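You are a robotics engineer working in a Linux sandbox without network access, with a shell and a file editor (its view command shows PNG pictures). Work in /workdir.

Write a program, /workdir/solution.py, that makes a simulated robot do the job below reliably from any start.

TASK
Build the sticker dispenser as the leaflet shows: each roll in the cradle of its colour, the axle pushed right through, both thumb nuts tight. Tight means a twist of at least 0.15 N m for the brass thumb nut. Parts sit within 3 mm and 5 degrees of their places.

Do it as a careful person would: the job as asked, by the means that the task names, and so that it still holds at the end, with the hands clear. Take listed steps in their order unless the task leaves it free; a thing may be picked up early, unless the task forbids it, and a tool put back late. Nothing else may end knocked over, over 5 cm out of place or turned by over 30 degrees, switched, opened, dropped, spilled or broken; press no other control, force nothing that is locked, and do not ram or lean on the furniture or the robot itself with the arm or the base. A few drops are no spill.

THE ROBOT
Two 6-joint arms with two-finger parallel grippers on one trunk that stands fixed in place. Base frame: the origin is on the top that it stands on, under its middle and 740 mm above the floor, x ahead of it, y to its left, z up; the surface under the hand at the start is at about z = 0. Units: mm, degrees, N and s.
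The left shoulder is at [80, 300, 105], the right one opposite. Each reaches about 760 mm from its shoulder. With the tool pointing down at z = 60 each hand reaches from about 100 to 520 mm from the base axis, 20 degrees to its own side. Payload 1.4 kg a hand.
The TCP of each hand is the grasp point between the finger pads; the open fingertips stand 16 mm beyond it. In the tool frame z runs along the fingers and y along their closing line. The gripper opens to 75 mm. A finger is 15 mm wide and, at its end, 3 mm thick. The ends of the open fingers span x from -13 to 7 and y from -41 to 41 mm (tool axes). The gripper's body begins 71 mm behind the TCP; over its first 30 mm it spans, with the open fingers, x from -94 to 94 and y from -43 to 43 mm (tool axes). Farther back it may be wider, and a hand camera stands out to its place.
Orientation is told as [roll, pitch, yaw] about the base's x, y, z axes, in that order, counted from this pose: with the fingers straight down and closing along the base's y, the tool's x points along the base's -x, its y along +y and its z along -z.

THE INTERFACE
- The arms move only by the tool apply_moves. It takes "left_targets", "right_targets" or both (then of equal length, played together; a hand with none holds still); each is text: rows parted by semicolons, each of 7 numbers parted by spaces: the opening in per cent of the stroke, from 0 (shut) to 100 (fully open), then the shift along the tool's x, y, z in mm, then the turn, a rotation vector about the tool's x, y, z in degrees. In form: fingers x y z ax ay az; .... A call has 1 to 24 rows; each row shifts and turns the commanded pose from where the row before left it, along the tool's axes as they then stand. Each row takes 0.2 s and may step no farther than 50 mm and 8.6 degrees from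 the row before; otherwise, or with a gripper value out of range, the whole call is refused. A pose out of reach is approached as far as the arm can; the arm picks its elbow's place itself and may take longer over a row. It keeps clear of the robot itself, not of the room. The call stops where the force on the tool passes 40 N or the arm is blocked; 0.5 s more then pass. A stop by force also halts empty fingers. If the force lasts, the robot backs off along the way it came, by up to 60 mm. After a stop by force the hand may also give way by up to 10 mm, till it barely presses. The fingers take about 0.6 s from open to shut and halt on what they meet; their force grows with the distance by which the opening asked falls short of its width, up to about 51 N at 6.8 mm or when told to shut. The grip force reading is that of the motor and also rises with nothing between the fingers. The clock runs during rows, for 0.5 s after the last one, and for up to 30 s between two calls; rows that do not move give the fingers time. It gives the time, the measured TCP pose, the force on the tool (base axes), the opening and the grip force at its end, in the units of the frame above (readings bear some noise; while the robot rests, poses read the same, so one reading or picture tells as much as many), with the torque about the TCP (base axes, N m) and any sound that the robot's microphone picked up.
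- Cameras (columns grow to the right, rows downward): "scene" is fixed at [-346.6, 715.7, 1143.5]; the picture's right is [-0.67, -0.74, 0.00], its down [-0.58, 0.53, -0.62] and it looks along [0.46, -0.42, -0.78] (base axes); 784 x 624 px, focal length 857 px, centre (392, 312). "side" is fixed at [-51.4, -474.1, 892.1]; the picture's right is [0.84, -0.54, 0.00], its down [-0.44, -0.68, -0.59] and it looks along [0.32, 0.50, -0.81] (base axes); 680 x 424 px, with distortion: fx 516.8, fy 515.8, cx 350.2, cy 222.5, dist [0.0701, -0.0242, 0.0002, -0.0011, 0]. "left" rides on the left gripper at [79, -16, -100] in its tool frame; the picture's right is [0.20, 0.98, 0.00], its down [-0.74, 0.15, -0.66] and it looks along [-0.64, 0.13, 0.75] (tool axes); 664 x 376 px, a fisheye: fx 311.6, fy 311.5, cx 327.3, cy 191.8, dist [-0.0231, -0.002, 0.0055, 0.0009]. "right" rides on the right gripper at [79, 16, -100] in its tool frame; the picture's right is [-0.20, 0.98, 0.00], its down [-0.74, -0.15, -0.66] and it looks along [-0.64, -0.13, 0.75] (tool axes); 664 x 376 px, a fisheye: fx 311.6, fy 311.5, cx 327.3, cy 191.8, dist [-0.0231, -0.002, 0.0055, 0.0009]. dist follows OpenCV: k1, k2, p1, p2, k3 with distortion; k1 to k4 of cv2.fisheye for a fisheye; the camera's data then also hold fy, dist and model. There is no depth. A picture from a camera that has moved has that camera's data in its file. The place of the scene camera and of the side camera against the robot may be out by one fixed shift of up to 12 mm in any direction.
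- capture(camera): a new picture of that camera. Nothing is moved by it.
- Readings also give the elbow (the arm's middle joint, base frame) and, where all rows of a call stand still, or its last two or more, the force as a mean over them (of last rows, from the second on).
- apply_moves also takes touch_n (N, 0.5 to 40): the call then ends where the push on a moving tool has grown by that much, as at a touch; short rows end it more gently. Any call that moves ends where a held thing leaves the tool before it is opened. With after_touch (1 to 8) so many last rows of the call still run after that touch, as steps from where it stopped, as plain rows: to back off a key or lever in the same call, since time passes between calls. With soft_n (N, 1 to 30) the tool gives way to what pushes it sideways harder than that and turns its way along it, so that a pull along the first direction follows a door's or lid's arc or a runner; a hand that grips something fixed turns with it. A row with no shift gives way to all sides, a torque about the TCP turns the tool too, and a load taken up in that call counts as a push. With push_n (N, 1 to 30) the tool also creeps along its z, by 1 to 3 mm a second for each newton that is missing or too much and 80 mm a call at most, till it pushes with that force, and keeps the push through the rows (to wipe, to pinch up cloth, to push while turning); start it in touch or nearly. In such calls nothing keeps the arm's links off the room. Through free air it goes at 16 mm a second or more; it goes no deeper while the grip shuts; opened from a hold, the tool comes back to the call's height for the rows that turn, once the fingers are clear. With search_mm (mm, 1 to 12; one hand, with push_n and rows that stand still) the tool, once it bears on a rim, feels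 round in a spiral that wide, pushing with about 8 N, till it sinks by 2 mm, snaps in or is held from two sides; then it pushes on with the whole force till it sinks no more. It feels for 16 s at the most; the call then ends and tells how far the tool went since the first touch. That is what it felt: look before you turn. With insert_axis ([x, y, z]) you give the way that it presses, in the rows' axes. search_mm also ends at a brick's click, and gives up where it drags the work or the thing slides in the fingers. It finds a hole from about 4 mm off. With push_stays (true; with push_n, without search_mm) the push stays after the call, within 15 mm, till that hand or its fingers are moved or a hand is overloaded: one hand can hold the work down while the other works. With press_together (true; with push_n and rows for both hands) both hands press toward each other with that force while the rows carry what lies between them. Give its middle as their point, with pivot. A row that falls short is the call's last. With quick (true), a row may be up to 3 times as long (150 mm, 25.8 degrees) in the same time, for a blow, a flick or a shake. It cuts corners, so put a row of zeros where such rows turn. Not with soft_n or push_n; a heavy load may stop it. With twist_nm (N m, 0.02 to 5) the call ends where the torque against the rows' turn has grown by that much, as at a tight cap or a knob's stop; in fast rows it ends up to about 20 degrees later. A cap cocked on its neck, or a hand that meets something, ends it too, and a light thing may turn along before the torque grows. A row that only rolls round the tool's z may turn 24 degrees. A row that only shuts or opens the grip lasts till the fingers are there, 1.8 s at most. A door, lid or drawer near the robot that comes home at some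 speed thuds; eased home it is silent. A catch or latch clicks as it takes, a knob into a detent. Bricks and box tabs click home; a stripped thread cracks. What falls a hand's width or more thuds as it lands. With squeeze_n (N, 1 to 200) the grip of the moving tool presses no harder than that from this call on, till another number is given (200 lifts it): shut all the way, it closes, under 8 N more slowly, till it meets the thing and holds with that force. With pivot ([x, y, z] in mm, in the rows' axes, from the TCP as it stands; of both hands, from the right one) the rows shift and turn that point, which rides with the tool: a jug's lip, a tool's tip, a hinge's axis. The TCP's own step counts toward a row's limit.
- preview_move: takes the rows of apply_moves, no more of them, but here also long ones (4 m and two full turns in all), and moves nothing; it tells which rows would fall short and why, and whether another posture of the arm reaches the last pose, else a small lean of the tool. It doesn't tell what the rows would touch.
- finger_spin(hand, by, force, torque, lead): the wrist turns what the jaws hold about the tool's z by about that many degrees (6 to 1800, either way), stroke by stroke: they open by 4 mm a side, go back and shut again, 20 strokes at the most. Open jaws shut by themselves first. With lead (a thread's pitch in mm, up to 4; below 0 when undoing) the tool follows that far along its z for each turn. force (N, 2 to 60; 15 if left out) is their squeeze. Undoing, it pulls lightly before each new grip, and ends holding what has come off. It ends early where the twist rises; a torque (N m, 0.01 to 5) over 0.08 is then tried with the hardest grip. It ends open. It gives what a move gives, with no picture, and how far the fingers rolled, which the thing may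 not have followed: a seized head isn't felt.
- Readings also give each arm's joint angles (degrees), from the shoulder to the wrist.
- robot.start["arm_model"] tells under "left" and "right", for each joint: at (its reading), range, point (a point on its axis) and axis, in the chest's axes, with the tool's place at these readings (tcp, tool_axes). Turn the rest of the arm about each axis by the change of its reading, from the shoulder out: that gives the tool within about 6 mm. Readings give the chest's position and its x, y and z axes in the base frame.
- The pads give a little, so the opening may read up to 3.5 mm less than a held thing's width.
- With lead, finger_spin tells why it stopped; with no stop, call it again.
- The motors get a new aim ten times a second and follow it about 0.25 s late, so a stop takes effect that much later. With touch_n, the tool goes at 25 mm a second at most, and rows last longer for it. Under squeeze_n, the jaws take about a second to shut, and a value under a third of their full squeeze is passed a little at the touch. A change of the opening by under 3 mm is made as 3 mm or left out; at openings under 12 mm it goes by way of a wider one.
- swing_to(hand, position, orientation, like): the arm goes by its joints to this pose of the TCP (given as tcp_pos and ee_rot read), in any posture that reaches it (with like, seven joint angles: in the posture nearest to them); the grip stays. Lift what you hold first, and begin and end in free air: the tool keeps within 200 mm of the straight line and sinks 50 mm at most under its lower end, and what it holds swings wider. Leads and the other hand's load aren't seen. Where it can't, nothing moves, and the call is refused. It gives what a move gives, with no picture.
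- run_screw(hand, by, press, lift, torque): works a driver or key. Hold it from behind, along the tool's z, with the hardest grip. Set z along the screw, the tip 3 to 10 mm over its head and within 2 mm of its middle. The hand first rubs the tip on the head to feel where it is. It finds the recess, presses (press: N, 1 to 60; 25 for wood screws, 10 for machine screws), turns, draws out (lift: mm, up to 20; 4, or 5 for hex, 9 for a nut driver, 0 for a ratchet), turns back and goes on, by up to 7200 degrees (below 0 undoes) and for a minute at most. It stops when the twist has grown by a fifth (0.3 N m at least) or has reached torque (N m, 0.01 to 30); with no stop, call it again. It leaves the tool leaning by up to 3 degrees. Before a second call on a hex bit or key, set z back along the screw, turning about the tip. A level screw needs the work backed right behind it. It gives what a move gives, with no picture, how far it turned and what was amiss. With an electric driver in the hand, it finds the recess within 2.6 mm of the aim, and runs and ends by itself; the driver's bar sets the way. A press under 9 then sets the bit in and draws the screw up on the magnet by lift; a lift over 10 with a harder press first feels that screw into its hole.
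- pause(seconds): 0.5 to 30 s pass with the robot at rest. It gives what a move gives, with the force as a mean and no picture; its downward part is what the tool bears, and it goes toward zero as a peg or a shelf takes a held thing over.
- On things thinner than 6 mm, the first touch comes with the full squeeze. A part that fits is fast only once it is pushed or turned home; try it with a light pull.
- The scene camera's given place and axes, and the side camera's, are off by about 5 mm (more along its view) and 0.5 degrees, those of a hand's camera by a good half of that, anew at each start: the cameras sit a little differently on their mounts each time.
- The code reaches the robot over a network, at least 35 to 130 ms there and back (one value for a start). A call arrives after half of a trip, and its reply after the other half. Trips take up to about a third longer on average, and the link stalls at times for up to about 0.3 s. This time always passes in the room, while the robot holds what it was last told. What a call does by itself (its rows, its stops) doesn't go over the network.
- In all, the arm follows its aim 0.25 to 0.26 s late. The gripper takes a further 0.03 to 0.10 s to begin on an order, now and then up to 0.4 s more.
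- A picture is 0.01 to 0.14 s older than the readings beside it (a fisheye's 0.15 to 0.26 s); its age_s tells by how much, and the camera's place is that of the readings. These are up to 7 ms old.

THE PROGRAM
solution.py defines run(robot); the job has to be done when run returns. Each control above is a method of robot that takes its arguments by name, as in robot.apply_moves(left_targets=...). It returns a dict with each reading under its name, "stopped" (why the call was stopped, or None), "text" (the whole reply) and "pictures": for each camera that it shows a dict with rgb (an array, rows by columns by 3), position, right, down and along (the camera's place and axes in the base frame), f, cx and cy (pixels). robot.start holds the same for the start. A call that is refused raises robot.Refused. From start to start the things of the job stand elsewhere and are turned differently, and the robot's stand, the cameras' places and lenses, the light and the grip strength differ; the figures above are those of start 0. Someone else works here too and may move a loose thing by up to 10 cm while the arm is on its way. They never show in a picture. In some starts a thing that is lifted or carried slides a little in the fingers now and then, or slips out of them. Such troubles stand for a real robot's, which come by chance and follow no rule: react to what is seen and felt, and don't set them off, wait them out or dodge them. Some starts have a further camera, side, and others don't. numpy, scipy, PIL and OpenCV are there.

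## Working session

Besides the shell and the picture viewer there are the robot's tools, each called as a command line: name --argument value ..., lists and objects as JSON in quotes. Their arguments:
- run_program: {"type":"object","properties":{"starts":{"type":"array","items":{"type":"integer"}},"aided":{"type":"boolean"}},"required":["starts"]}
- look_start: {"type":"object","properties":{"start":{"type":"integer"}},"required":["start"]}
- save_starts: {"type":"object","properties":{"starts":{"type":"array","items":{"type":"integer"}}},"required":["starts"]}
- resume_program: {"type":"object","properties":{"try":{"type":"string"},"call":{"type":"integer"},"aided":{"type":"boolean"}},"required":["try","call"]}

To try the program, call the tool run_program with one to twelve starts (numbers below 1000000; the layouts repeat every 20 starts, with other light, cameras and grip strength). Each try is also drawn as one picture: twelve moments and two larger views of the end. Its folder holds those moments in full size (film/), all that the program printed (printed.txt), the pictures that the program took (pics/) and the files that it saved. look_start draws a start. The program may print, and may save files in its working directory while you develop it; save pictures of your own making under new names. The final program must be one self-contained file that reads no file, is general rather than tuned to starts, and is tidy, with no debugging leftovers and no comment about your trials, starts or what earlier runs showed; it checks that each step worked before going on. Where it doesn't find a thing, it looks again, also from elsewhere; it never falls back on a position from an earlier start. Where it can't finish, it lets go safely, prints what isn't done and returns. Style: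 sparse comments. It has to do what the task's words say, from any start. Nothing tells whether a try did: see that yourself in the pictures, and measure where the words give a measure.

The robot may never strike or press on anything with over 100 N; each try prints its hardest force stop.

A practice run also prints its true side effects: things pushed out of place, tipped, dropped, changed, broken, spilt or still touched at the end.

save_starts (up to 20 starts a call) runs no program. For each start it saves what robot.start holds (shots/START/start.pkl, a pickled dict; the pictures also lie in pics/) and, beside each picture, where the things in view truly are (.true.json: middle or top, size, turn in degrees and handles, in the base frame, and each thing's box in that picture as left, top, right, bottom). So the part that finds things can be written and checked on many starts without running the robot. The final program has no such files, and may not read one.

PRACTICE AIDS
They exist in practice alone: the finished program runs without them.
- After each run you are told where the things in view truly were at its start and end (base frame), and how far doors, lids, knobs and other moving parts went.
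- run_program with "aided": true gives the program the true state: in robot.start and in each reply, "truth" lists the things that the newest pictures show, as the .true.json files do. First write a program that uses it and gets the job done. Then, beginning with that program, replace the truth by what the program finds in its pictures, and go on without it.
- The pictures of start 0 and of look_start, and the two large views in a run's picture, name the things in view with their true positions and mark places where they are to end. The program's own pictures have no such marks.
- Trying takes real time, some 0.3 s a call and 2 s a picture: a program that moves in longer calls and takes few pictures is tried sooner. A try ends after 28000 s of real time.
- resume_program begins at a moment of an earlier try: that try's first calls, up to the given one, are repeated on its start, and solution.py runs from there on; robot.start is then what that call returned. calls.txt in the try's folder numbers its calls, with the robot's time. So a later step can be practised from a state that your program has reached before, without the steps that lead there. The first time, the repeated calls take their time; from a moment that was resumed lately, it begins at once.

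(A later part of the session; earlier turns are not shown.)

```bash
cd /workdir && cat src/f_arm.py src/g_parts.py src/h_find.py
```

```text
# ---------------------------------------------------------------- one arm

class Trouble(Exception):
    """A step did not work; the caller may look again and retry."""


class Dropped(Trouble):
    pass


class Arm:
    STROKE = 75.5
    SHAKE = np.array([1, 1, -1, 1, -1, 1])

    def __init__(self, robot, side, belief):
        self.robot, self.side, self.belief = robot, side, belief
        s = 1 if side == 'left' else -1
        axes = np.array([(0.2029 * s, 0.9792, 0), (-0.7385, 0.153 * s, -0.6566), (-0.643, 0.1333 * s, 0.7542)]).T
        self.mount = pose((78.6, -16.3 * s, -100), Rotation.from_matrix(axes).as_matrix())
        self.fingers = [(build_finger(way, way != s), way) for way in (1, -1)]
        self.finger_skins = [(finger.skin(3.5, 10, 16), way) for finger, way in self.fingers]
        self.palm_skin = np.vstack([PALM.skin(16), CAMERA_BODY.skin(14)])
        self.droop = np.zeros(6)
        self.heading = np.zeros(6)
        self.q = None
        self.note(robot.start)
        self.lens = {**robot.start['pictures'][side], 'rgb': np.zeros_like(robot.start['pictures'][side]['rgb'])}
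        self.command, self.opening = self.reading, self.width
        self.part = self.grip = self.hold = None
        self.sure, self.shunned = True, []
        self.balance = np.ones(3)

    def note(self, reply):
        self.reply = reply
        self.reading = pose(reply[self.side + '_tcp_pos'], attitude(*reply[self.side + '_ee_rot']))
        self.width = reply[self.side + '_width']
        q = joints(self.side, self.reading)
        if self.q is not None:
            self.belief.drift(self.side, abs(q - self.q))
            self.droop *= np.exp(-abs(q - self.q).max() / 25)
        self.q = q

    @property
    def T(self):
        return self.belief.frames(self.side, self.q)[-1]

    def aim(self, T):
        return self.belief.readings(self.side, T)[0]

    def solids(self, T, width):
        return [(finger, T @ pose((0, way * width / 2, 0))) for finger, way in self.fingers] + [(PALM, T)]

    def skin(self, width, load=False):
        """Points on the hand and on what it holds, and the extra berth that each needs."""
        hand = np.vstack([skin + (0, way * width / 2, 0) for skin, way in self.finger_skins] + [self.palm_skin])
        held = act(self.hold, self.part.skin) if load and self.part else np.zeros((0, 3))
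        return np.vstack([hand, held]), np.r_[np.clip(-(hand[:, 2] + 25) / 12, 0, 5), np.zeros(len(held))]

    def _send(self, poses, **options):
        for first in range(0, len(poses), 24):
            rows = []
            for T in poses[first:first + 24]:
                step = gap(np.eye(4), inv(self.command) @ T).round(4)
                self.command = self.command @ nudge(step)
                rows.append(' '.join(f'{v:.4f}' for v in (min(100, 100 * self.opening / self.STROKE), *step)))
            try:
                self.note(self.robot.apply_moves(**{self.side + '_targets': ';'.join(rows)}, **options))
                halt = self.reply['stopped'] or ('out of reach' if 'out of reach' in self.reply['text'] else None)
            except self.robot.Refused as refusal:
                halt = str(refusal)
            if halt:
                self.command, self.heading = self.reading, np.zeros(6)
            if self.part and not self.holding():
                raise Dropped(f'the {self.part.name} slipped out')
            if halt:
                raise Trouble(f'the {self.side} arm halted: {halt}')

    def holding(self):
        return self.width > self.part.grip_width - max(1.2, min(6, self.part.grip_width / 3))

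    @staticmethod
    def lag(q):
        """By how much friction holds each joint behind its command."""
        return np.array([0.22, 0.51 + 0.06 * abs(Belief.loads(q)[0]), 0.54, 0.37, 0.34, 0.37])

    def _drive(self, qs, **options):
        poses, last = [], self.command
        for q in qs:
            sag = np.eye(6)[1] * (0.04 * Belief.loads(q)[0] + 0.15 * bool(self.part))
            T = chain(self.side, np.clip(q - sag - self.droop, LOWEST - 1, HIGHEST + 1))[-1]
            step = gap(last, T)
            n = int(max(norm(step[:3]) / 49, norm(step[3:]) / 8.5)) + 1
            poses += [moved(last, step * (k + 1) / n) for k in range(n)]
            last = T
        self._send(poses, **options)

    def follow(self, qs, rest=0):
        """Goes through the joint readings, leading each joint by what its friction holds back."""
        led, last = [], self.q
        for q in qs:
            self.heading = np.clip(self.heading + (q - last) / 0.35, -1, 1)
            led.append(q + self.lag(q) * self.heading)
            last = q
        self._drive(led + led[-1:] * rest)

    def line(self, T, pace=6.0, rest=0):
        """A straight move at so many millimetres a row."""
        start = self.T
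        step = gap(start, T)
        shares = eased(max(norm(step[:3]) / pace, norm(step[3:]) / 4))
        self.follow([self.aim(moved(start, step * share)) for share in shares], rest)

    def shake(self, T, size=1.0, rows=12):
        """Swings the command about T less and less, which leaves each joint in the middle of its friction."""
        q = self.aim(T)
        sizes = np.r_[np.linspace(2.3 * size, 0.4, rows - 1) * (-1.0) ** np.arange(rows - 1), 0]
        self._drive([q + s * self.SHAKE * (self.lag(q) + 0.05) for s in sizes])
        self.belief.drift(self.side, np.array([0.5, 0, 0, 0, 0, 0]))
        self.heading = np.zeros(6)
        return q - self.q

    def miss(self, T, within, points):
        """How far the tool's points are from where they are at T, in units of the tolerance."""
        return max((abs(act(T, points) - act(self.T, points)) / within).max(), norm(gap(self.T, T)[3:]) / 1.2)

    def settle(self, T, within, points=(0, 0, 0), tries=3):
        """Brings the tool to T in free air."""
        if self.miss(T, np.maximum(within, 3), points) > 1:
            self.line(T)
        for _ in range(tries):
            if self.miss(T, within, points) > 1:
                self.droop = np.clip(self.droop - 0.5 * self.shake(T), -1.5, 1.5)

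    def sync(self):
        """Relative moves let the robot's commanded pose stray from the one kept here; a swing on the spot sets it anew."""
        rot = Rotation.from_matrix(self.command[:3, :3] @ DOWN).as_euler('xyz', degrees=True)
        with contextlib.suppress(self.robot.Refused):
            self.note(self.robot.swing_to(hand=self.side, position=self.command[:3, 3].tolist(), orientation=rot.tolist(),
                                          like=self.reply[self.side + '_joint angles']))

    def allowed(self, q):
        """Close to its own body, only the robot can tell whether it would go there."""
        if own_room(self.side, q) > 8:
            return True
        step = gap(np.eye(4), inv(self.command) @ chain(self.side, q)[-1])
        try:
            text = self.robot.preview_move(**{self.side + '_targets': ' '.join(f'{v:.3f}' for v in (50, *step))})['text']
        except self.robot.Refused:
            return False
        return 'fall short' not in text or 'another posture' in text

    def set_opening(self, width, **options):
        self.opening = min(width, self.STROKE)
        self._send([self.command] * 2, **options)


def eased(rows):
    """Shares of the way after each row, for a move that speeds up and slows down."""
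    n = int(np.ceil(rows + 1.2))
    speeds = np.minimum(np.minimum(np.arange(n) + 0.8, n - np.arange(n) - 0.4), 2)
    return np.cumsum(speeds) / speeds.sum()


# ---------------------------------------------------------------- the parts and the ways to hold them

class Grip:
    """A tool pose in a part's frame, with the point `at` between the pads, `depth` short of the fingertips."""

    def __init__(self, R, at, depth, width, wide, loose, cost=0.0):
        self.T = pose(np.asarray(at) - R @ (0, 0, 15.3 - depth), R)
        self.depth, self.width, self.wide, self.loose, self.cost = depth, width, wide, loose, cost


def spins(axis, step, flip=None):
    turns = turn(np.outer(np.arange(0, 360, step), axis))
    return poses_of((0, 0, 0), turns if flip is None else np.vstack([turns, turns @ turn(180 * flip)]))


def across(lean, yaw=90):
    """Fingers closing along x, leaning along y."""
    return turn(X * lean) @ attitude(0, 0, yaw)


def lying(tilt, height, step, last=180):
    """Ways to rest on a level top: tilted about x, turned about the vertical, the middle so high above it."""
    return [(turn(Z * yaw) @ turn(X * tilt), height) for yaw in range(0, last, step)]


class Part:
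    """T is the pose where the part rests, or None while it is unknown or in a hand; last is where it was last known to rest."""
    axis, colour, squeeze, askew, mark, tolerance = None, None, 200, (), np.zeros(3), (2.4, 4.5)

    def __init__(self, name, near, goal, colour=None):
        self.name, self.near, self.goal, self.colour = name, np.asarray(near, float), goal, colour or self.colour
        self.shape = copy.copy(self.shape)
        self.T = self.last = self.grip_width = None

    def nearest_twin(self, T, like):
        """Of the poses that look the same as T, the one that is turned most like another."""
        twins = T @ self.twins
        T = twins[np.einsum('kij,ij->k', twins[:, :3, :3], like[:3, :3]).argmax()]
        if self.axis is not None:
            T = T @ pose(R=turn(self.axis * (turn_of(T[:3, :3].T @ like[:3, :3]) @ self.axis)))
        return T

    def off(self, T, goal):
        T = self.nearest_twin(T, goal)
        return norm(act(T, self.mark) - act(goal, self.mark)), norm(gap(goal, T)[3:])

    def home(self):
        return self.T is not None and all(np.less(self.off(self.T, self.goal), self.tolerance))


class Plate(Part):
    shape, skin, twins, size = PLATE, PLATE.skin(6), spins(Z, 180), 3
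    rests = lying(90, 1.5, 10, 360) + lying(0, 24, 10)
    grips = [Grip(attitude(0, lean, 0), (0, 0, 13), depth, 3, 22, 16, (11 - depth) / 3)
             for lean in range(-50, 51, 10) for depth in (11, 5)]


class Roll(Part):
    shape, skin, twins, size, axis, squeeze = ROLL, ROLL.skin(7), spins(Y, 15, Z), 22, Y, 25
    rests, tolerance = lying(0, 27.5, 15) + lying(90, 11, 180), (2.1, 4.0)
    askew = lying(20, 29, 20, 360) + lying(45, 27, 30, 360) + lying(70, 20, 60, 360)
    grips = [Grip(across(lean), (0, 0, 0), depth, 55, 73, 64, (19 - depth) / 5) for lean in range(-60, 61, 10) for depth in (19, 15, 11, 7)]
    grips += [Grip(DOWN, (0, 0, 20), 12, 22, 38, 29, 4.0)]


class Axle(Part):
    shape, skin, twins, size, axis, colour = AXLE, AXLE.skin(7), spins(Y, 10), 8, Y, 'red'
    rests, mark = lying(-1.5, 7, 4, 360), -112 * Y
    grips = [Grip(across(lean, yaw), (0, y, 0), depth, 19.6, 36, 32, abs(y + 112) / 6 + (12 - depth) / 4)
             for lean in range(-50, 51, 10) for yaw in (90, -90) for y in (-112, -115) for depth in (12, 8)]
    grips += [Grip(across(lean, yaw), (0, -15, 0), depth, 7.7, 26, 22, (13 - depth) / 5)
              for lean in range(-40, 41, 20) for yaw in (90, -90) for depth in (13, 6)]


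class Bar(Part):
    shape, skin, twins, size = BAR, BAR.skin(7), spins(Z, 180, Y), 5
    rests = lying(0, 2.3, 4)
    grips = [Grip(across(lean), (0, y, 0), depth, 20, 38, 28, abs(y) / 40 + (12 - depth) / 5)
             for lean in range(-40, 41, 10) for y in (0, -30, 30) for depth in (12, 2)]


class Nut(Part):
    shape, skin, twins, size, axis, colour, squeeze = NUT, NUT.skin(4), spins(Z, 15, X), 12, Z, 'brass', 25
    rests, tight = lying(0, 6, 180) + lying(90, 11, 20), False
    askew = lying(20, 9, 45, 360) + lying(45, 12, 30, 360) + lying(70, 12, 30, 360)
    grips = [Grip(attitude(0, lean, 0), (0, 0, 0), 4.5 - abs(lean) / 15, 22, 40, 34) for lean in range(-50, 51, 10)]
    grips += [Grip(attitude(0, lean, 0), (0, 0, 0), 5, 22, 38, 32, 2.0) for lean in (-90, -80, -65, 65, 80)]
    grips += [Grip(attitude(0, lean, 0), attitude(0, lean, 0) @ (4, 0, 0), 0.5, 22, 38, 32, 2.0) for lean in (-55, -45)]
    grips += [Grip(attitude(0, lean, 0), (0, 0, 0), -abs(lean) / 30, 22, 32, 30, 2.5) for lean in range(-45, 46, 15)]
    grips += [Grip(attitude(0, lean, 0), (0, 0, 0), 2.5, 22, 30, 29, 3.5) for lean in (-90, -80, -65, 65, 80)]

    def started(self):
        return self.T is not None and norm((self.T - self.goal)[:2, 3]) < 7 and -4 < (self.T - self.goal)[2, 3] < 12

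    def home(self):
        return self.tight and super().home()


# ---------------------------------------------------------------- finding a part in pictures

AREA_X, AREA_Y, SURE, LIKELY = (-330, 290), (-475, 520), 0.48, 0.33


def floors(place, within):
    """The levels that a thing near this place may rest on."""
    inside = min(place[0] - BOARD_X[0], BOARD_X[1] - place[0], BOARD_Y[1] - abs(place[1]))
    on_base = -76 - within < place[0] < 50 + within and abs(place[1]) < 130 + within
    return [BOARD_TOP] * int(inside > -within) + [0.0] * int(inside < within) + [SLOT_FLOOR, 30.0] * int(on_base)


def colour_leads(part, views, level, count):
    """Places at this level where the views agree on the part's colour, the best first."""
    xs, ys = np.arange(*AREA_X, 3.0), np.arange(*AREA_Y, 3.0)
    grid = np.stack(np.meshgrid(xs, ys, [level], indexing='ij'), -1)[:, :, 0]
    total, seen = 0, 0
    for view in views:
        if level not in view.open:
            coarse = view.shows(grid[::3, ::3].reshape(-1, 3)).reshape(grid[::3, ::3].shape[:2])
            pixels = view.pixels(grid)
            view.open[level] = pixels, np.kron(coarse, np.ones((3, 3)))[:len(xs), :len(ys)] * view.inside(pixels)
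        pixels, shown = view.open[level]
        total += np.sqrt(cv2.GaussianBlur(view.colours(pixels, view.tint(part.colour)) * shown, (0, 0), part.size / 6))
        seen += np.sqrt(cv2.GaussianBlur(shown, (0, 0), part.size / 6))
    glow, leads = total / (seen + 0.5), []
    while len(leads) < count and glow.max() > 0.25:
        leads.append(grid[np.unravel_index(glow.argmax(), glow.shape)])
        glow[norm(grid - leads[-1]) < 1.6 * part.size + 10] = 0
    return leads


def rating(part, views, fit):
    """How well a fit bears out that the part is there, from 0 to 1."""
    edges = fit.share * fit.count / (fit.count + 8)
    if part.colour is None:
        return edges
    return edges * min(1, coloured(views, part.shape, fit.T[None], part.colour)[0] / 0.55)


def match(part, views, place, span, rests, heights=(0,)):
    """The best rated pose of the part near a place, and its rating."""
    step = 3.0 if span < 20 else 4.0
    offsets = np.arange(-span, span + 1, step)
    shifts = np.vstack([(0, 0, 0), box(offsets, offsets, heights)])
    views = [view for view in views if view.inside(view.pixels(place), -20)]
    guesses = []
    for level, (R, height) in itertools.product(floors(place, span + 10), rests):
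        poses = poses_of((*(place - R @ part.mark)[:2], level + height) + shifts, R)
        merit = search(views, part.shape, poses, 2, 70)
        if part.colour:
            merit *= 0.2 + coloured(views, part.shape, poses, part.colour)
        guesses.append((merit.max(), poses[merit.argmax()]))
    best = (0.0, None)
    for _, T in sorted(guesses, key=lambda guess: -guess[0])[:4] if views else ():
        fit = align(views, part.shape, T, (4, 4, 2, 5, 5, 8), pose(T[:3, 3]), (5, 4, 3, 2, 2))
        best = max(best, (rating(part, views, fit), fit.T), key=lambda found: found[0])
    return best


def detect(part, views, obstacles, about):
    """Looks for the part by its colour, or tile by tile about a place; gives the rating and the pose."""
    if part.colour:
        leads = [(lead, part.size / 2 + 6) for lead in colour_leads(part, views, 6 + 1.2 * part.size, 7)]
    else:
        leads = [(about + shift, 28) for shift in sorted(box((-60, 0, 60), (-60, 0, 60), [0]), key=norm)]
    best = (0.0, None)
    for askew in (False, True):
        for place, span in leads:
            if best[0] < 1.3 * SURE and (part.askew or not askew):
                rests, heights = (part.askew, (0, 6, 12)) if askew else (part.rests, (0,))
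                merit, T = match(part, views, place, span, rests, heights)
                if T is not None and merit > best[0] + 0.05 * askew and obstacles.clearance(act(T, part.skin)) > -2.5:
                    best = merit, T
    return best
```

```bash
cd /workdir && cat src/i_scene.py src/j_plan.py
```

```text
# ---------------------------------------------------------------- the scene: what stands where, and getting about in it

PARKED = {'left': np.array([20.0, -20, 95, 80, 0, 0]), 'right': np.array([-20.0, -20, 95, 80, 0, 0])}
STAND = Shape().solid(box((24, 96), (200, 400), (-3, 3))).solid(box((24, 96), (-400, -200), (-3, 3)))
STAND = STAND.solid(lathe((0, 0, 0), Z, [(0, 60), (45, 60)], 16)).solid(lathe((0, 0, 0), Z, [(45, 38), (90, 38)], 12)).done()
BOARD_COLOUR = np.array([1.08, 1.02, 0.90])
LEANS = np.array([attitude(r, p, 0) @ turn(Z * y) for r in range(-45, 46, 15) for p in range(-45, 46, 15) for y in range(0, 360, 30)])
AIMS = [(unit(np.array([-0.42, side, 0.9])), far, cost + 1.5 * abs(side))
        for side in (0, 0.6, -0.6) for far, cost in ((1, 0), (1.25, 0.6), (1.55, 1.5))]
FAR, CRUISE = 30.0, 78.0
DETOURS = [(0, 0), (110, 0), (135, 0), (160, 0), (200, 0), (160, 50), (240, 0), (220, 70), (160, -50), (220, -80), (280, 100), (160, -130)]


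def back(T, by):
    return T @ pose((0, 0, -by))


def up(T, by):
    return shifted(T, Z * by)


def limbs(frames):
    shoulder, elbow, wrist, hand = frames[1:5, :3, 3]
    return [(frames[0, :3, 3] * (1, 1, 0), frames[0, :3, 3], 38), (shoulder, elbow, 36), (elbow, wrist, 38), (wrist, hand, 36)]


class Obstacles:
    def __init__(self, solids, rods=()):
        self.planes, corners, self.rods = [], [], rods
        for shape, T in solids:
            for (planes, _, _), faces in zip(shape.solids, shape.faces):
                self.planes.append(planes @ inv(T))
                corners.append(act(T, faces.reshape(-1, 3)))
        self.low, self.high = np.array([c.min(0) for c in corners]), np.array([c.max(0) for c in corners])

    def clearance(self, points, berth=0.0):
        reach = FAR + np.max(berth)
        room, low, high = np.full(len(points), reach), self.low - reach, self.high + reach
        for k in np.flatnonzero(((low < points.max(0)) & (high > points.min(0))).all(1)):
            near = np.flatnonzero(((points > low[k]) & (points < high[k])).all(1))
            room[near] = np.minimum(room[near], (points[near] @ self.planes[k][:, :3].T + self.planes[k][:, 3]).max(1))
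        for a, b, radius in self.rods:
            room = np.minimum(room, off_segment(points, a, b) - radius)
        return min(FAR, (room - berth).min())


class Scene:
    def __init__(self, robot):
        self.robot, self.belief = robot, Belief()
        self.arms = [Arm(robot, side, self.belief) for side in ('left', 'right')]
        self.parts = []

    def other(self, arm):
        return self.arms[arm is self.arms[0]]

    def obstacles(self, arm=None, without=None, reserved=()):
        """All that stands about; if an arm is named, also its partner, as it stands and at the reserved readings."""
        base = self.belief.base()
        solids = [(KIT, np.eye(4)), (ROOM, np.eye(4)), (STAND, base)]
        solids += [(p.shape, p.T) for p in self.parts if p.T is not None and p is not without]
        rods = [(act(base, (0, 0, 85)), act(base, (-100, 0, 900)), 30)]
        partner = self.other(arm)
        for q in [partner.q, *reserved] if arm else ():
            frames = self.belief.frames(partner.side, q)
            solids += partner.solids(frames[-1], partner.width) + [(CAMERA_BODY, frames[-1])]
            solids += [(partner.part.shape, frames[-1] @ partner.hold)] if partner.part else []
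            rods += limbs(frames)
        return Obstacles(solids, rods)

    def clearance(self, arm, q, obstacles, width, load=False):
        frames = self.belief.frames(arm.side, q)
        points, berth = arm.skin(width, load)
        points = act(frames[-1], points)
        links = np.vstack([np.linspace(a, b, 6) for a, b, _ in limbs(frames)[2:]])
        return min(0.65 * (own_room(arm.side, q) + 14), obstacles.clearance(points, berth), obstacles.clearance(links, 38))

    # ------------------------------------------------------------ travel

    def _raised(self, arm, q, level, pull):
        T = chain(arm.side, q)[-1]
        inward = unit((FOOT[arm.side] - T[:3, 3]) * (1, 1, 0))
        T = shifted(T, Z * max(0, level - T[2, 3]) + inward * pull)
        return np.clip(joints(arm.side, T), LOWEST + 2, HIGHEST - 2)

    @staticmethod
    def _rows(arm, a, b):
        tools = [chain(arm.side, q)[-1] for q in np.linspace(a, b, 5)]
        steps = np.array([gap(A, B) for A, B in zip(tools, tools[1:])])
        return 4 * max(norm(steps[:, :3]).max() / 38, norm(steps[:, 3:]).max() / 7.6)

    def _slack(self, arm, probes, obstacles, want):
        """By how much a way keeps clearer than it must; near its ends it may come as close as they do."""
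        width = arm.width if arm.part else max(arm.width, arm.opening)
        rooms = np.array([self.clearance(arm, q, obstacles, width, True) for q in probes])
        tools = np.array([self.belief.frames(arm.side, q)[-1] for q in probes])
        lows = placed(tools, arm.skin(width, True)[0][::3])[..., 2].min(1)
        needs, floor = want, CRUISE
        for end in (0, -1):
            way = tools[:, :3, 3] - tools[end, :3, 3]
            needs = np.minimum(needs, rooms[end] + 0.15 * norm(way) - 2)
            floor = np.minimum(floor, lows[end] + 0.7 * norm(way[:, :2]) - 25)
        return min((rooms - needs).min(), (lows - floor).min() / 10)

    def way(self, arm, q, want=14.0):
        """The lowest way to the joint readings that keeps clear of everything, or None."""
        obstacles, ways = self.obstacles(arm), []
        for level, pull in DETOURS:
            stops = [arm.q, self._raised(arm, arm.q, level, pull), self._raised(arm, q, level, pull), q]
            legs = [(a, b, self._rows(arm, a, b)) for a, b in zip(stops, stops[1:]) if abs(a - b).max() > 0.05]
            if not legs:
                return [q]
            probes = np.vstack([np.linspace(a, b, int(rows * 2.5) + 2) for a, b, rows in legs])
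            ways.append((self._slack(arm, probes, obstacles, want), legs))
            if ways[-1][0] > 0:
                break
        slack, legs = max(ways, key=lambda way: way[0])
        return [a + (b - a) * share for a, b, rows in legs for share in eased(rows)] if slack > 4 - want else None

    def travel(self, arm, q):
        arm.sync()
        way = self.way(arm, q)
        if way is None:
            raise Trouble(f'there is no free way for the {arm.side} arm')
        arm.follow(way, rest=2)

    def park(self, arm):
        if abs(arm.q - PARKED[arm.side]).max() > 5:
            self.travel(arm, PARKED[arm.side])

    # ------------------------------------------------------------ looking

    def blockers(self, arm=None, T=None, width=None):
        """What hides things, with the arm's hand at T."""
        found = [(KIT, np.eye(4), -0.3), (ROOM, np.eye(4), 0.0)]
        found += [(p.shape, p.T, 0.7) for p in self.parts if p.T is not None]
        for hand in self.arms:
            own = hand is arm
            at = T if own else hand.T
            found += [(shape, S, 1.2 if own else 3.0) for shape, S in hand.solids(at, width if own and width else hand.width)]
            found += [] if own else [(CAMERA_BODY, at, 5.0)]
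            found += [(hand.part.shape, at @ hand.hold, 1.0)] if hand.part else []
        return found

    def place_view(self, view, arm, T):
        view.T, view.tool, view.blockers = T @ arm.mount, T, self.blockers(arm, T)

    def snap(self, arm):
        view = View(self.robot.capture(camera=arm.side)['pictures'][arm.side])
        self.place_view(view, arm, arm.T)
        view.balance = arm.balance
        return view

    def look(self, arm):
        view = self.snap(arm)
        self.localise(view, arm)
        return view

    def localise(self, view, arm, guess=None):
        """Corrects the hand's pose by the kit's fixed edges in its picture.

        Where a free fit explains the picture clearly better than the belief allows, the belief is loosened.
        """
        doubt = self.belief.doubt(arm.side, arm.q)[1]
        shift, tilt = np.sqrt([np.linalg.eigvalsh(part)[-1] for part in (doubt[:3, :3], doubt[3:, 3:])])
        starts = [np.eye(4) if guess is None else guess]
        fit = align([view], KIT, np.eye(4), doubt, view.tool, (5, 4, 3, 2, 2), starts[0])
        span = np.clip(2.5 * (tilt + shift / 4), 3.5 * (fit.share < 0.6), 8)
        if span > 1.6:
            poses = around(starts[0], view.T, (0, 0, 8, span, span, max(1.5, 2 * tilt)), (1, 1, 8, 0.5, 0.5, 1.5))
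            starts.append(poses[search([view], KIT, poses, 2, 200).argmax()])
        loose = doubt + np.diag([5, 5, 5, 2, 2, 2]) ** 2
        free = max((align([view], KIT, np.eye(4), loose, view.tool, (6, 6, 5, 5, 4, 3, 2, 2), start) for start in starts), key=lambda f: f.share)
        for loosened in range(5):
            if free.share < max(0.5, fit.share * (1.04 + 8 / (fit.count + 1))):
                break
            if loosened:
                self.belief.loosen(arm.side, 0.004 * 4 ** loosened)
            fit = align([view], KIT, np.eye(4), self.belief.doubt(arm.side, arm.q)[1], view.tool, (4, 3, 2, 2), free.T)
        view.located = fit.share > 0.45 and fit.count > 30
        if view.located:
            self.belief.learn(arm.side, arm.q, inv(fit.T) @ view.tool, fit.spread)
            self.place_view(view, arm, inv(fit.T) @ view.tool)
            arm.balance = self.white_balance(view)
        return fit

    @staticmethod
    def white_balance(view):
        points = box(np.arange(-130, 171, 15), np.arange(-430, 431, 15), [BOARD_TOP + 0.5])
        colours = view.colours(view.pixels(points[view.shows(points)]))
        if len(colours) > 30:
            board = np.median(colours / (colours.mean(1, keepdims=True) + 1e-3), axis=0)
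            view.balance, view.tints = np.clip(BOARD_COLOUR / board, 0.75, 1.3), {}
        return view.balance

    def calibrate_camera(self, arm, views):
        """Finds how the camera sits on the hand from the outlines of the fingers."""
        fingers = Shape()
        for finger, way in arm.fingers:
            for faces, look in zip(finger.faces, (DARK, DARK, None)):
                fingers.solid(np.unique(faces.reshape(-1, 3), axis=0) + (0, way * arm.width / 2, 0), look, 1.2)
        fingers.rows = [row for row in fingers.rows if (fingers.corners[list(row[:2]), 2] != KNUCKLE).any()]
        views = [copy.copy(view) for view in views]
        for view in views:
            view.T, view.blockers = arm.mount, [(PALM, pose((4, 0, 5)), 0.0)]
        poses = around(np.eye(4), np.eye(4), (12, 12, 12, 0, 0, 0), (2, 1, 2, 1, 1, 1))
        start = poses[search(views, fingers.done(), poses, 2.5, 150).argmax()]
        fit = align(views, fingers, np.eye(4), (3, 3, 3, 0.25, 0.25, 0.25), arm.mount, (6, 4, 3, 2, 2), start)
        if fit.share > 0.55:
            arm.mount = inv(fit.T) @ arm.mount
        return fit

    def viewpoints(self, arm, points, distance, seen, skip=None, along=None, reserved=()):
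        """Yields joint readings from which the arm's camera shows the points, the best first, with the line of sight.

        The line is unlike those already seen along, and as near as may be to the axis `along`.
        """
        points = np.asarray(points, float).reshape(-1, 3)
        turns = np.vstack([LEANS] * len(AIMS))
        sights = np.vstack([LEANS @ aim for aim, _, _ in AIMS])
        ranges, costs = (np.repeat([aim[k] for aim in AIMS], len(LEANS)) for k in (1, 2))
        stand = poses_of(points.mean(0) - sights * distance * ranges[:, None] - turns @ arm.mount[:3, 3], turns)
        qs, spares = self.belief.readings(arm.side, stand)
        costs = costs + 2 * (1 + sights[:, 2]) + 2 * (1 + turns[:, 2, 2]) + abs(qs - arm.q).max(1) / 100
        for direction in seen:
            costs += 3 * np.clip(1 - norm(sights - direction) / 0.6, 0, 1)
        if along is not None:
            costs += 7 * np.maximum(0.7 - abs(sights @ along), 0)
        usable = np.flatnonzero((spares > 3) & (stand[:, 2, 3] > CRUISE + 20))
        obstacles, probe, rated = self.obstacles(arm, reserved=reserved), View(arm.lens), []
        for k in [*usable[np.argsort(costs[usable])[:900]], None]:
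            while rated and (k is None or rated[0][0] <= costs[k]):
                best = heapq.heappop(rated)[1]
                yield qs[best], sights[best]
            if k is not None and self.clearance(arm, qs[k], obstacles, arm.opening, True) > 20:
                probe.T, probe.blockers = stand[k] @ arm.mount, self.blockers(arm, stand[k], arm.opening)
                heapq.heappush(rated, (costs[k] + 8 * (1 - probe.shows(points, skip).mean()), k))

    def face(self, arm, points, distance, seen=None, **wishes):
        arm.opening, seen = arm.STROKE, [] if seen is None else seen
        arm.sync()
        for q, sight in itertools.islice(self.viewpoints(arm, points, distance, seen, **wishes), 8):
            way = self.way(arm, q)
            if way is not None:
                seen.append(sight)
                return arm.follow(way, rest=2)
        raise Trouble(f'the {arm.side} arm has no place to look from')

    def inspect(self, arm, points, distance, seen=None, **wishes):
        self.face(arm, points, distance, seen, **wishes)
        return self.look(arm)

    # ------------------------------------------------------------ finding the kit

    @staticmethod
    def spot_cradles(view):
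        """The kit's pose as the view shows it, by the row of coloured cradles, or None."""
        xs, ys, step, best = np.arange(-240, 241, 2.0), np.arange(-420, 421, 2.0), 2, (0, None)
        for yaw in range(-24, 25, 4):
            R = turn(Z * yaw)
            pixels = view.pixels(np.stack(np.meshgrid(xs, ys, [34.0], indexing='ij'), -1)[:, :, 0] @ R.T)
            total = 0
            for colour, y in CRADLES.items():
                tint = view.colours(pixels, view.tint(colour)) * view.inside(pixels)
                tint = cv2.blur(cv2.dilate(tint, np.ones((3, 3))), (11, 9))
                total += np.minimum(*(np.roll(tint, (-x // step, -round(y / step)), (0, 1)) for x in (18, -18)))
            i, j = np.unravel_index(total.argmax(), total.shape)
            best = max(best, (total[i, j], pose(R @ (xs[i], ys[j], 0), R)), key=lambda b: b[0])
        return best[1] if best[0] > 2.6 else None

    def orient(self, arm, first):
        """Calibrates the arm's camera and finds the kit with it."""
        seen = []
        views = [View(self.robot.start['pictures'][arm.side])] if arm.width > 74 else []
        for y in (0, 0, 110, -110, 0):
            spots = box((-30, 30), (y - 100, y, y + 100), [WEDGE_TOP + 5])
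            self.face(arm, spots, 300 if first else 250, seen)
            view = self.snap(arm)
            views.append(view)
            if self.calibrate_camera(arm, views).share <= 0.55:
                continue
            self.place_view(view, arm, arm.T)
            kit = self.spot_cradles(view)
            if kit is not None and first:
                self.belief.kit = self.belief.kit @ kit
                self.place_view(view, arm, arm.T)
                kit = np.eye(4)
            if kit is not None:
                self.localise(view, arm, kit)
                if view.located:
                    return view
        raise Trouble(f'the {arm.side} camera does not find the base')


# ---------------------------------------------------------------- choosing hand and grip

def stretch(q):
    """The cost of a nearly straight elbow, at which the arm sags and misses most."""
    return (np.maximum(0, 60 - q[..., 2]) / 12) ** 2


class Reach:
    """How well an arm can take or leave a part at one place, for each of the part's grips."""

    def __init__(self, scene, arm, part, T, taking, obstacles, passing=lambda tools: [up(tools, 25)], extra=lambda tools: 0, grips=None):
        self.scene, self.arm, self.grips, self.taking, self.obstacles = scene, arm, grips or part.grips, taking, obstacles
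        self.places = T @ part.twins
        tools = self.places[:, None] @ np.array([grip.T for grip in self.grips])
        self.qs, spares = scene.belief.readings(arm.side, np.array([tools, back(tools, 42), *passing(tools)]))
        spares = spares.min(0)
        lean = np.degrees(np.arccos(np.clip(-tools[..., 2, 2], -1, 1)))
        self.costs = (lean / 30) ** 2 + (np.maximum(0, 11 - spares) / 7) ** 2 + 0.2 * (self.qs[0, ..., 5] / 118) ** 2
        self.costs += stretch(self.qs[0]) * (0.4 if taking else 1) + extra(tools)
        self.costs += sum(1.5 * np.exp(-(abs(self.qs[0] - q).max(-1) / 14) ** 2) for q in arm.shunned)
        self.costs[(spares < 1.5) | (lean > 80)] = np.inf
        self.known = {}

    def best(self, g):
        """The cost of grip g, with the part's pose that goes with it."""
        if g not in self.known:
            grip, best, least = self.grips[g], (np.inf, None), -1.5 * self.taking
            for k in np.argsort(self.costs[:, g])[:16]:
                if self.costs[k, g] >= best[0]:
                    break
                room = FAR
                for q in [self.qs[0, k, g], self.qs[:2, k, g].mean(0), *self.qs[1:, k, g]]:
                    if room > least:
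                        room = min(room, self.scene.clearance(self.arm, q, self.obstacles, grip.wide if self.taking else grip.loose))
                cost = self.costs[k, g] + (max(0, 5 - room) / 3) ** 2 + 4 * (room < 0)
                cost += max(0, 8 - own_room(self.arm.side, self.qs[0, k, g])) / 6
                if room > least and cost < best[0] and self.arm.allowed(self.qs[0, k, g]):
                    best = cost, self.places[k]
            self.known[g] = best
        return self.known[g]


class Move:
    def __init__(self, cost=np.inf, arm=None, grip=None, start=None, end=None):
        self.cost, self.arm, self.grip, self.start, self.end, self.final = cost, arm, grip, start, end, True


def least_costs(take, leave):
    return take.costs.min(0) + leave.costs.min(0) + [grip.cost for grip in take.grips]


def link(take, leave, below=np.inf):
    """The cheapest move by one grip from one place to the other."""
    best, least = Move(), least_costs(take, leave)
    for g in np.argsort(least):
        if least[g] >= min(best.cost, below):
            break
        if take.best(g)[0] < np.inf:
            cost = take.best(g)[0] + leave.best(g)[0] + take.grips[g].cost
            if cost < best.cost:
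                best = Move(cost, take.arm, take.grips[g], take.best(g)[1], leave.best(g)[1])
    return best


def plan(scene, part, goal, stations, detour=3.0, **ending):
    """The first move toward the goal, directly or by way of a station where the part is gripped anew."""
    obstacles = scene.obstacles(without=part)
    takes = [Reach(scene, arm, part, part.T, True, obstacles) for arm in scene.arms]
    ends = [Reach(scene, arm, part, goal, False, obstacles, **ending) for arm in scene.arms]
    move = min((link(take, end) for take, end in zip(takes, ends)), key=lambda m: m.cost)
    cost, relays = move.cost, []
    for station in stations if cost > detour + 0.5 else ():
        leaves = [Reach(scene, arm, part, station, False, obstacles) for arm in scene.arms]
        for (take, leave), (again, end) in itertools.product(zip(takes, leaves), zip(leaves, ends)):
            again = copy.copy(again)
            again.taking, again.known = True, {}
            relays.append((least_costs(take, leave).min() + least_costs(again, end).min() + detour, take, leave, again, end))
    for least, take, leave, again, end in sorted(relays, key=lambda r: r[0])[:40]:
        if least < cost - 0.2:
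            first = link(take, leave, cost - detour)
            both = first.cost + detour + (link(again, end, cost - detour - first.cost).cost if first.arm else 0)
            if both < cost:
                move, cost, first.final = first, both, False
    if move.arm is None and relays:
        move = min((link(take, leave) for _, take, leave, _, _ in relays[::2]), key=lambda m: m.cost)
        move.final = False
    if move.arm is None:
        raise Trouble(f'no hand can bring the {part.name} to its place')
    return move
```

```bash
cd /workdir && cat src/k_hands.py
```

```text
# ---------------------------------------------------------------- finding, taking and setting down

class Workshop(Scene):
    def nearer(self, place):
        """The arms, the one whose foot is nearer to the place first."""
        return sorted(self.arms, key=lambda arm: norm(act(self.belief.base(), FOOT[arm.side]) - place))

    def glance(self, points, distance, seen=None, **wishes):
        """A view of the points by whichever arm can give one, or None."""
        for arm in self.nearer(np.mean(points, axis=0)):
            try:
                self.park(self.other(arm))
                return self.inspect(arm, points, distance, seen, **wishes)
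            except Trouble:
                continue
        return None

    def record(self, part, T, views=()):
        part.T, part.last, part.near = T, T, T[:3, 3]
        for view in views:
            view.blockers = [b for b in view.blockers if b[0] is not part.shape] + [(part.shape, T, 0.7)]
            view.open = {}

    def refit(self, part, views, T=None):
        """Corrects the pose of a resting part; False if the views do not show it there."""
        T = part.T if T is None else T
        frame = pose(T[:3, 3])
        sigma = (3, 3, 1, 1.5, 1.5, 4) if len(views) == 1 else (3, 3, 3, 4, 4, 4)
        poses = around(T, frame, (6, 6, 0, 0, 0, 9), (1.5, 1.5, 1, 1, 1, 3))
        merit = search(views, part.shape, poses, 1.2, 100) - 0.004 * norm(poses[:, :3, 3] - T[:3, 3])
        fits = [align(views, part.shape, T, sigma, frame, (4, 3, 2, 2), start) for start in (T, poses[merit.argmax()])]
        merit, fit = max(((rating(part, views, fit), fit) for fit in fits), key=lambda found: found[0])
        if merit > LIKELY:
            self.record(part, part.nearest_twin(fit.T, T), views)
        return merit > LIKELY

    def study(self, part, T):
        """Looks closely from two sides at what seems to be the part."""
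        seen = []
        views = [view for view in (self.glance(act(T, part.skin[::5]), 200, seen) for _ in range(2)) if view]
        mark = act(T, part.mark)
        found = [match(part, views, mark, 9, [(T[:3, :3], T[2, 3] - floors(mark, 0.01)[0])], (-6, 0, 6)), match(part, views, mark, 12, part.rests)]
        if max(merit for merit, _ in found) < 1.3 * SURE:
            found.append(match(part, views, mark, 12, part.askew, (0, 6, 12, 20)))
        merit, T = max(found, key=lambda f: f[0])
        if merit > SURE:
            self.record(part, T)
        return merit > SURE

    def find(self, part, views=()):
        """Searches ever farther from where the part was last known."""
        part.T, views, refuted = None, list(views), []
        if part.last is not None and self.study(part, part.last):
            return True
        spots = sorted(box(np.linspace(-230, 190, 4), np.linspace(-400, 440, 6), [20]), key=lambda spot: norm(spot - part.near))
        near = part.near * (1, 1, 0) + 20 * Z
        for wanted, spot in [(1, near), (2, near)] + [(n, spot) for n in (1, 2) for spot in spots]:
            patch = spot + box((-75, 0, 75), (-75, 0, 75), [0])
            close = [view for view in views if norm(view.T[:3, 3] - spot) < 430]
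            if sum(view.shows(patch).mean() > 0.75 for view in close) < wanted:
                view = self.glance(patch, 260, [unit(spot - view.T[:3, 3]) for view in close])
                if view is None:
                    continue
                views.append(view)
                close.append(view)
            elif part.colour:
                continue
            merit, T = detect(part, close[-3:], self.obstacles(), spot)
            if merit > LIKELY and all(norm(T[:3, 3] - place) > 10 for place in refuted):
                if self.study(part, T):
                    return True
                refuted.append(T[:3, 3])
        return False

    def fit_held(self, arm, views):
        """Finds how the part sits in the fingers, where it may have slid and tipped, and gives its pose."""
        part, tool = arm.part, views[0].tool
        T, frame = tool @ arm.hold, tool @ pose((0, 0, 5))

        def best_fit(starts, spans):
            guesses = []
            for start in starts:
                poses = around(start, frame, spans, (1, 1, 1, 1, 3, 1))
                slides, tilts = poses[:, :3, 3] - T[:3, 3], norm(turn_of(poses[:, :3, :3] @ T[:3, :3].T))
                odds = norm(slides * (0.004, 0.004, 0.002)) + 0.008 * np.maximum(slides[:, 2], 0) + 0.002 * tilts
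                merits = search(views, part.shape, poses, 1.0, 120) - odds / len(starts) ** 0.5
                guesses.append((merits.max(), poses[merits.argmax()]))
            return max((align(views, part.shape, guess, (1, 0.4, 1.5, 0.5, 2, 0.5), frame, (3, 2, 2))
                        for _, guess in sorted(guesses, key=lambda g: -g[0])[:3]), key=lambda fit: fit.share)

        fit = best_fit([T], (5, 0, 12, 0, 12, 0))
        if fit.share < 0.5:
            starts = around(up(T, -12), frame, (0, 0, 9, 0, 36, 0), (1, 1, 9, 1, 9, 1))[1:]
            wide = best_fit(starts, (12, 0, 4, 0, 3, 0))
            fit = wide if wide.share > max(0.45, fit.share + 0.15) else fit
        arm.sure = fit.share > 0.35
        if arm.sure:
            arm.hold = inv(tool) @ part.nearest_twin(fit.T, T)
        return tool @ arm.hold

    def see_held(self, arm, watched=False):
        return self.fit_held(arm, [self.look(hand) for hand in ([arm, self.other(arm)] if watched else [arm])])

    def watch(self, arm, points, along, poses):
        """Brings the other hand's camera to see points of the held part, clear of the poses that this will pass."""
        reserved = [arm.aim(T @ inv(arm.hold)) for T in poses]
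        try:
            self.inspect(self.other(arm), points, 210, skip=arm.part.shape, along=along, reserved=reserved)
            return True
        except Trouble:
            return False

    def pick(self, part, move, lift=25):
        arm, grip = move.arm, move.grip
        self.park(self.other(arm))
        part.T, arm.opening = move.start, grip.wide
        self.travel(arm, arm.aim(back(part.T @ grip.T, 42)))
        if not self.refit(part, [self.look(arm)]):
            part.T = None
            raise Trouble(f'the {part.name} is not where it was')
        if not np.less(part.off(part.T, move.start), (4, 6)).all():
            raise Trouble(f'the {part.name} has moved')
        tool = part.T @ grip.T
        if arm.miss(back(tool, 42), 2, (0, 0, 0)) > 1:
            arm.line(back(tool, 30))
            arm.settle(back(tool, 30), (2, 2, 4), tries=1)
        arm.line(tool, rest=1)
        arm.line(tool) if arm.miss(tool, 2.5, (0, 0, 0)) > 1 else None
        slip = gap(np.eye(4), inv(arm.T) @ tool) * (1, 0, 1, 0, 1, 0)
        arm.set_opening(0, squeeze_n=part.squeeze)
        if not grip.width - min(4.5, grip.width / 2) < arm.width < grip.width + 2.5:
            part.T = None
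            raise Trouble(f'the fingers did not close on the {part.name}')
        part.grip_width = arm.width
        arm.part, arm.grip, arm.hold = part, grip, nudge(slip) @ inv(grip.T)
        part.T = part.last = None
        if lift:
            arm.line(up(arm.T, lift))

    def release(self, arm):
        part, arm.part = arm.part, None
        self.record(part, arm.T @ arm.hold)
        arm.set_opening(arm.grip.loose)
        arm.line(back(arm.T, 40), 8, rest=1)
        if not self.refit(part, [self.look(arm)]):
            part.T = None

    def bring(self, arm, T, within, points, watched=False):
        """Moves the held part in free air until the pictures show its points where they are at T."""
        arm.line(T @ inv(arm.hold))
        for _ in range(4):
            arm.settle(T @ inv(arm.hold), np.multiply(within, 0.85), act(arm.hold, points))
            if (abs(act(self.see_held(arm, watched), points) - act(T, points)) < within).all():
                return

    def leaving(self, arm, T):
        """The cost and the pose for leaving the part at T, as it now sits in the fingers."""
        grip = copy.copy(arm.grip)
        grip.T = inv(arm.hold)
        return Reach(self, arm, arm.part, T, False, self.obstacles(), grips=[grip]).best(0)

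    def seat(self, arm, goal, heights, within, points=(0, 0, 0), watched=False, along=None):
        """Lowers the held part into its seat from the first height, and from the second if it got below that."""
        self.travel(arm, arm.aim(up(goal, heights[0] + 12) @ inv(arm.hold)))
        now, watching, height = self.see_held(arm), False, heights[0]
        for attempt in range(5):
            if norm(turn_of((arm.hold @ arm.grip.T)[:3, :3])) > 8:
                goal = self.leaving(arm, goal)[1]
                if goal is None:
                    raise Trouble(f'the {arm.part.name} has tipped in the fingers')
                self.travel(arm, arm.aim(up(goal, heights[0] + 12) @ inv(arm.hold)))
                arm.grip = copy.copy(arm.grip)
                arm.grip.T, height = inv(arm.hold), heights[0]
            if not watching and (watched or attempt == 2 or not arm.sure):
                watching = self.watch(arm, act(now, arm.part.skin[::4]), along, [goal, up(goal, 70)])
                self.see_held(arm, watching)
            self.bring(arm, up(goal, height), within, points, watching)
            for wiggle in (False, True):
                pressed = up(goal, -3.5) @ inv(arm.hold)
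                arm.shake(pressed, 1.3) if wiggle else arm.line(pressed, 4, rest=1)
                now = self.see_held(arm, watching)
                off = act(now, points) - act(goal, points)
                if (abs(off[..., :2]) < 1.6).all() and (off[..., 2] < 2.5).all():
                    return
                if off[..., 2].max() > 14:
                    break
            height = heights[int(off[..., 2].max() < heights[1] - 3)]
            arm.line(up(arm.T, max(3, height - off[..., 2].min())), 4)
        raise Trouble(f'the {arm.part.name} does not sit down')
```

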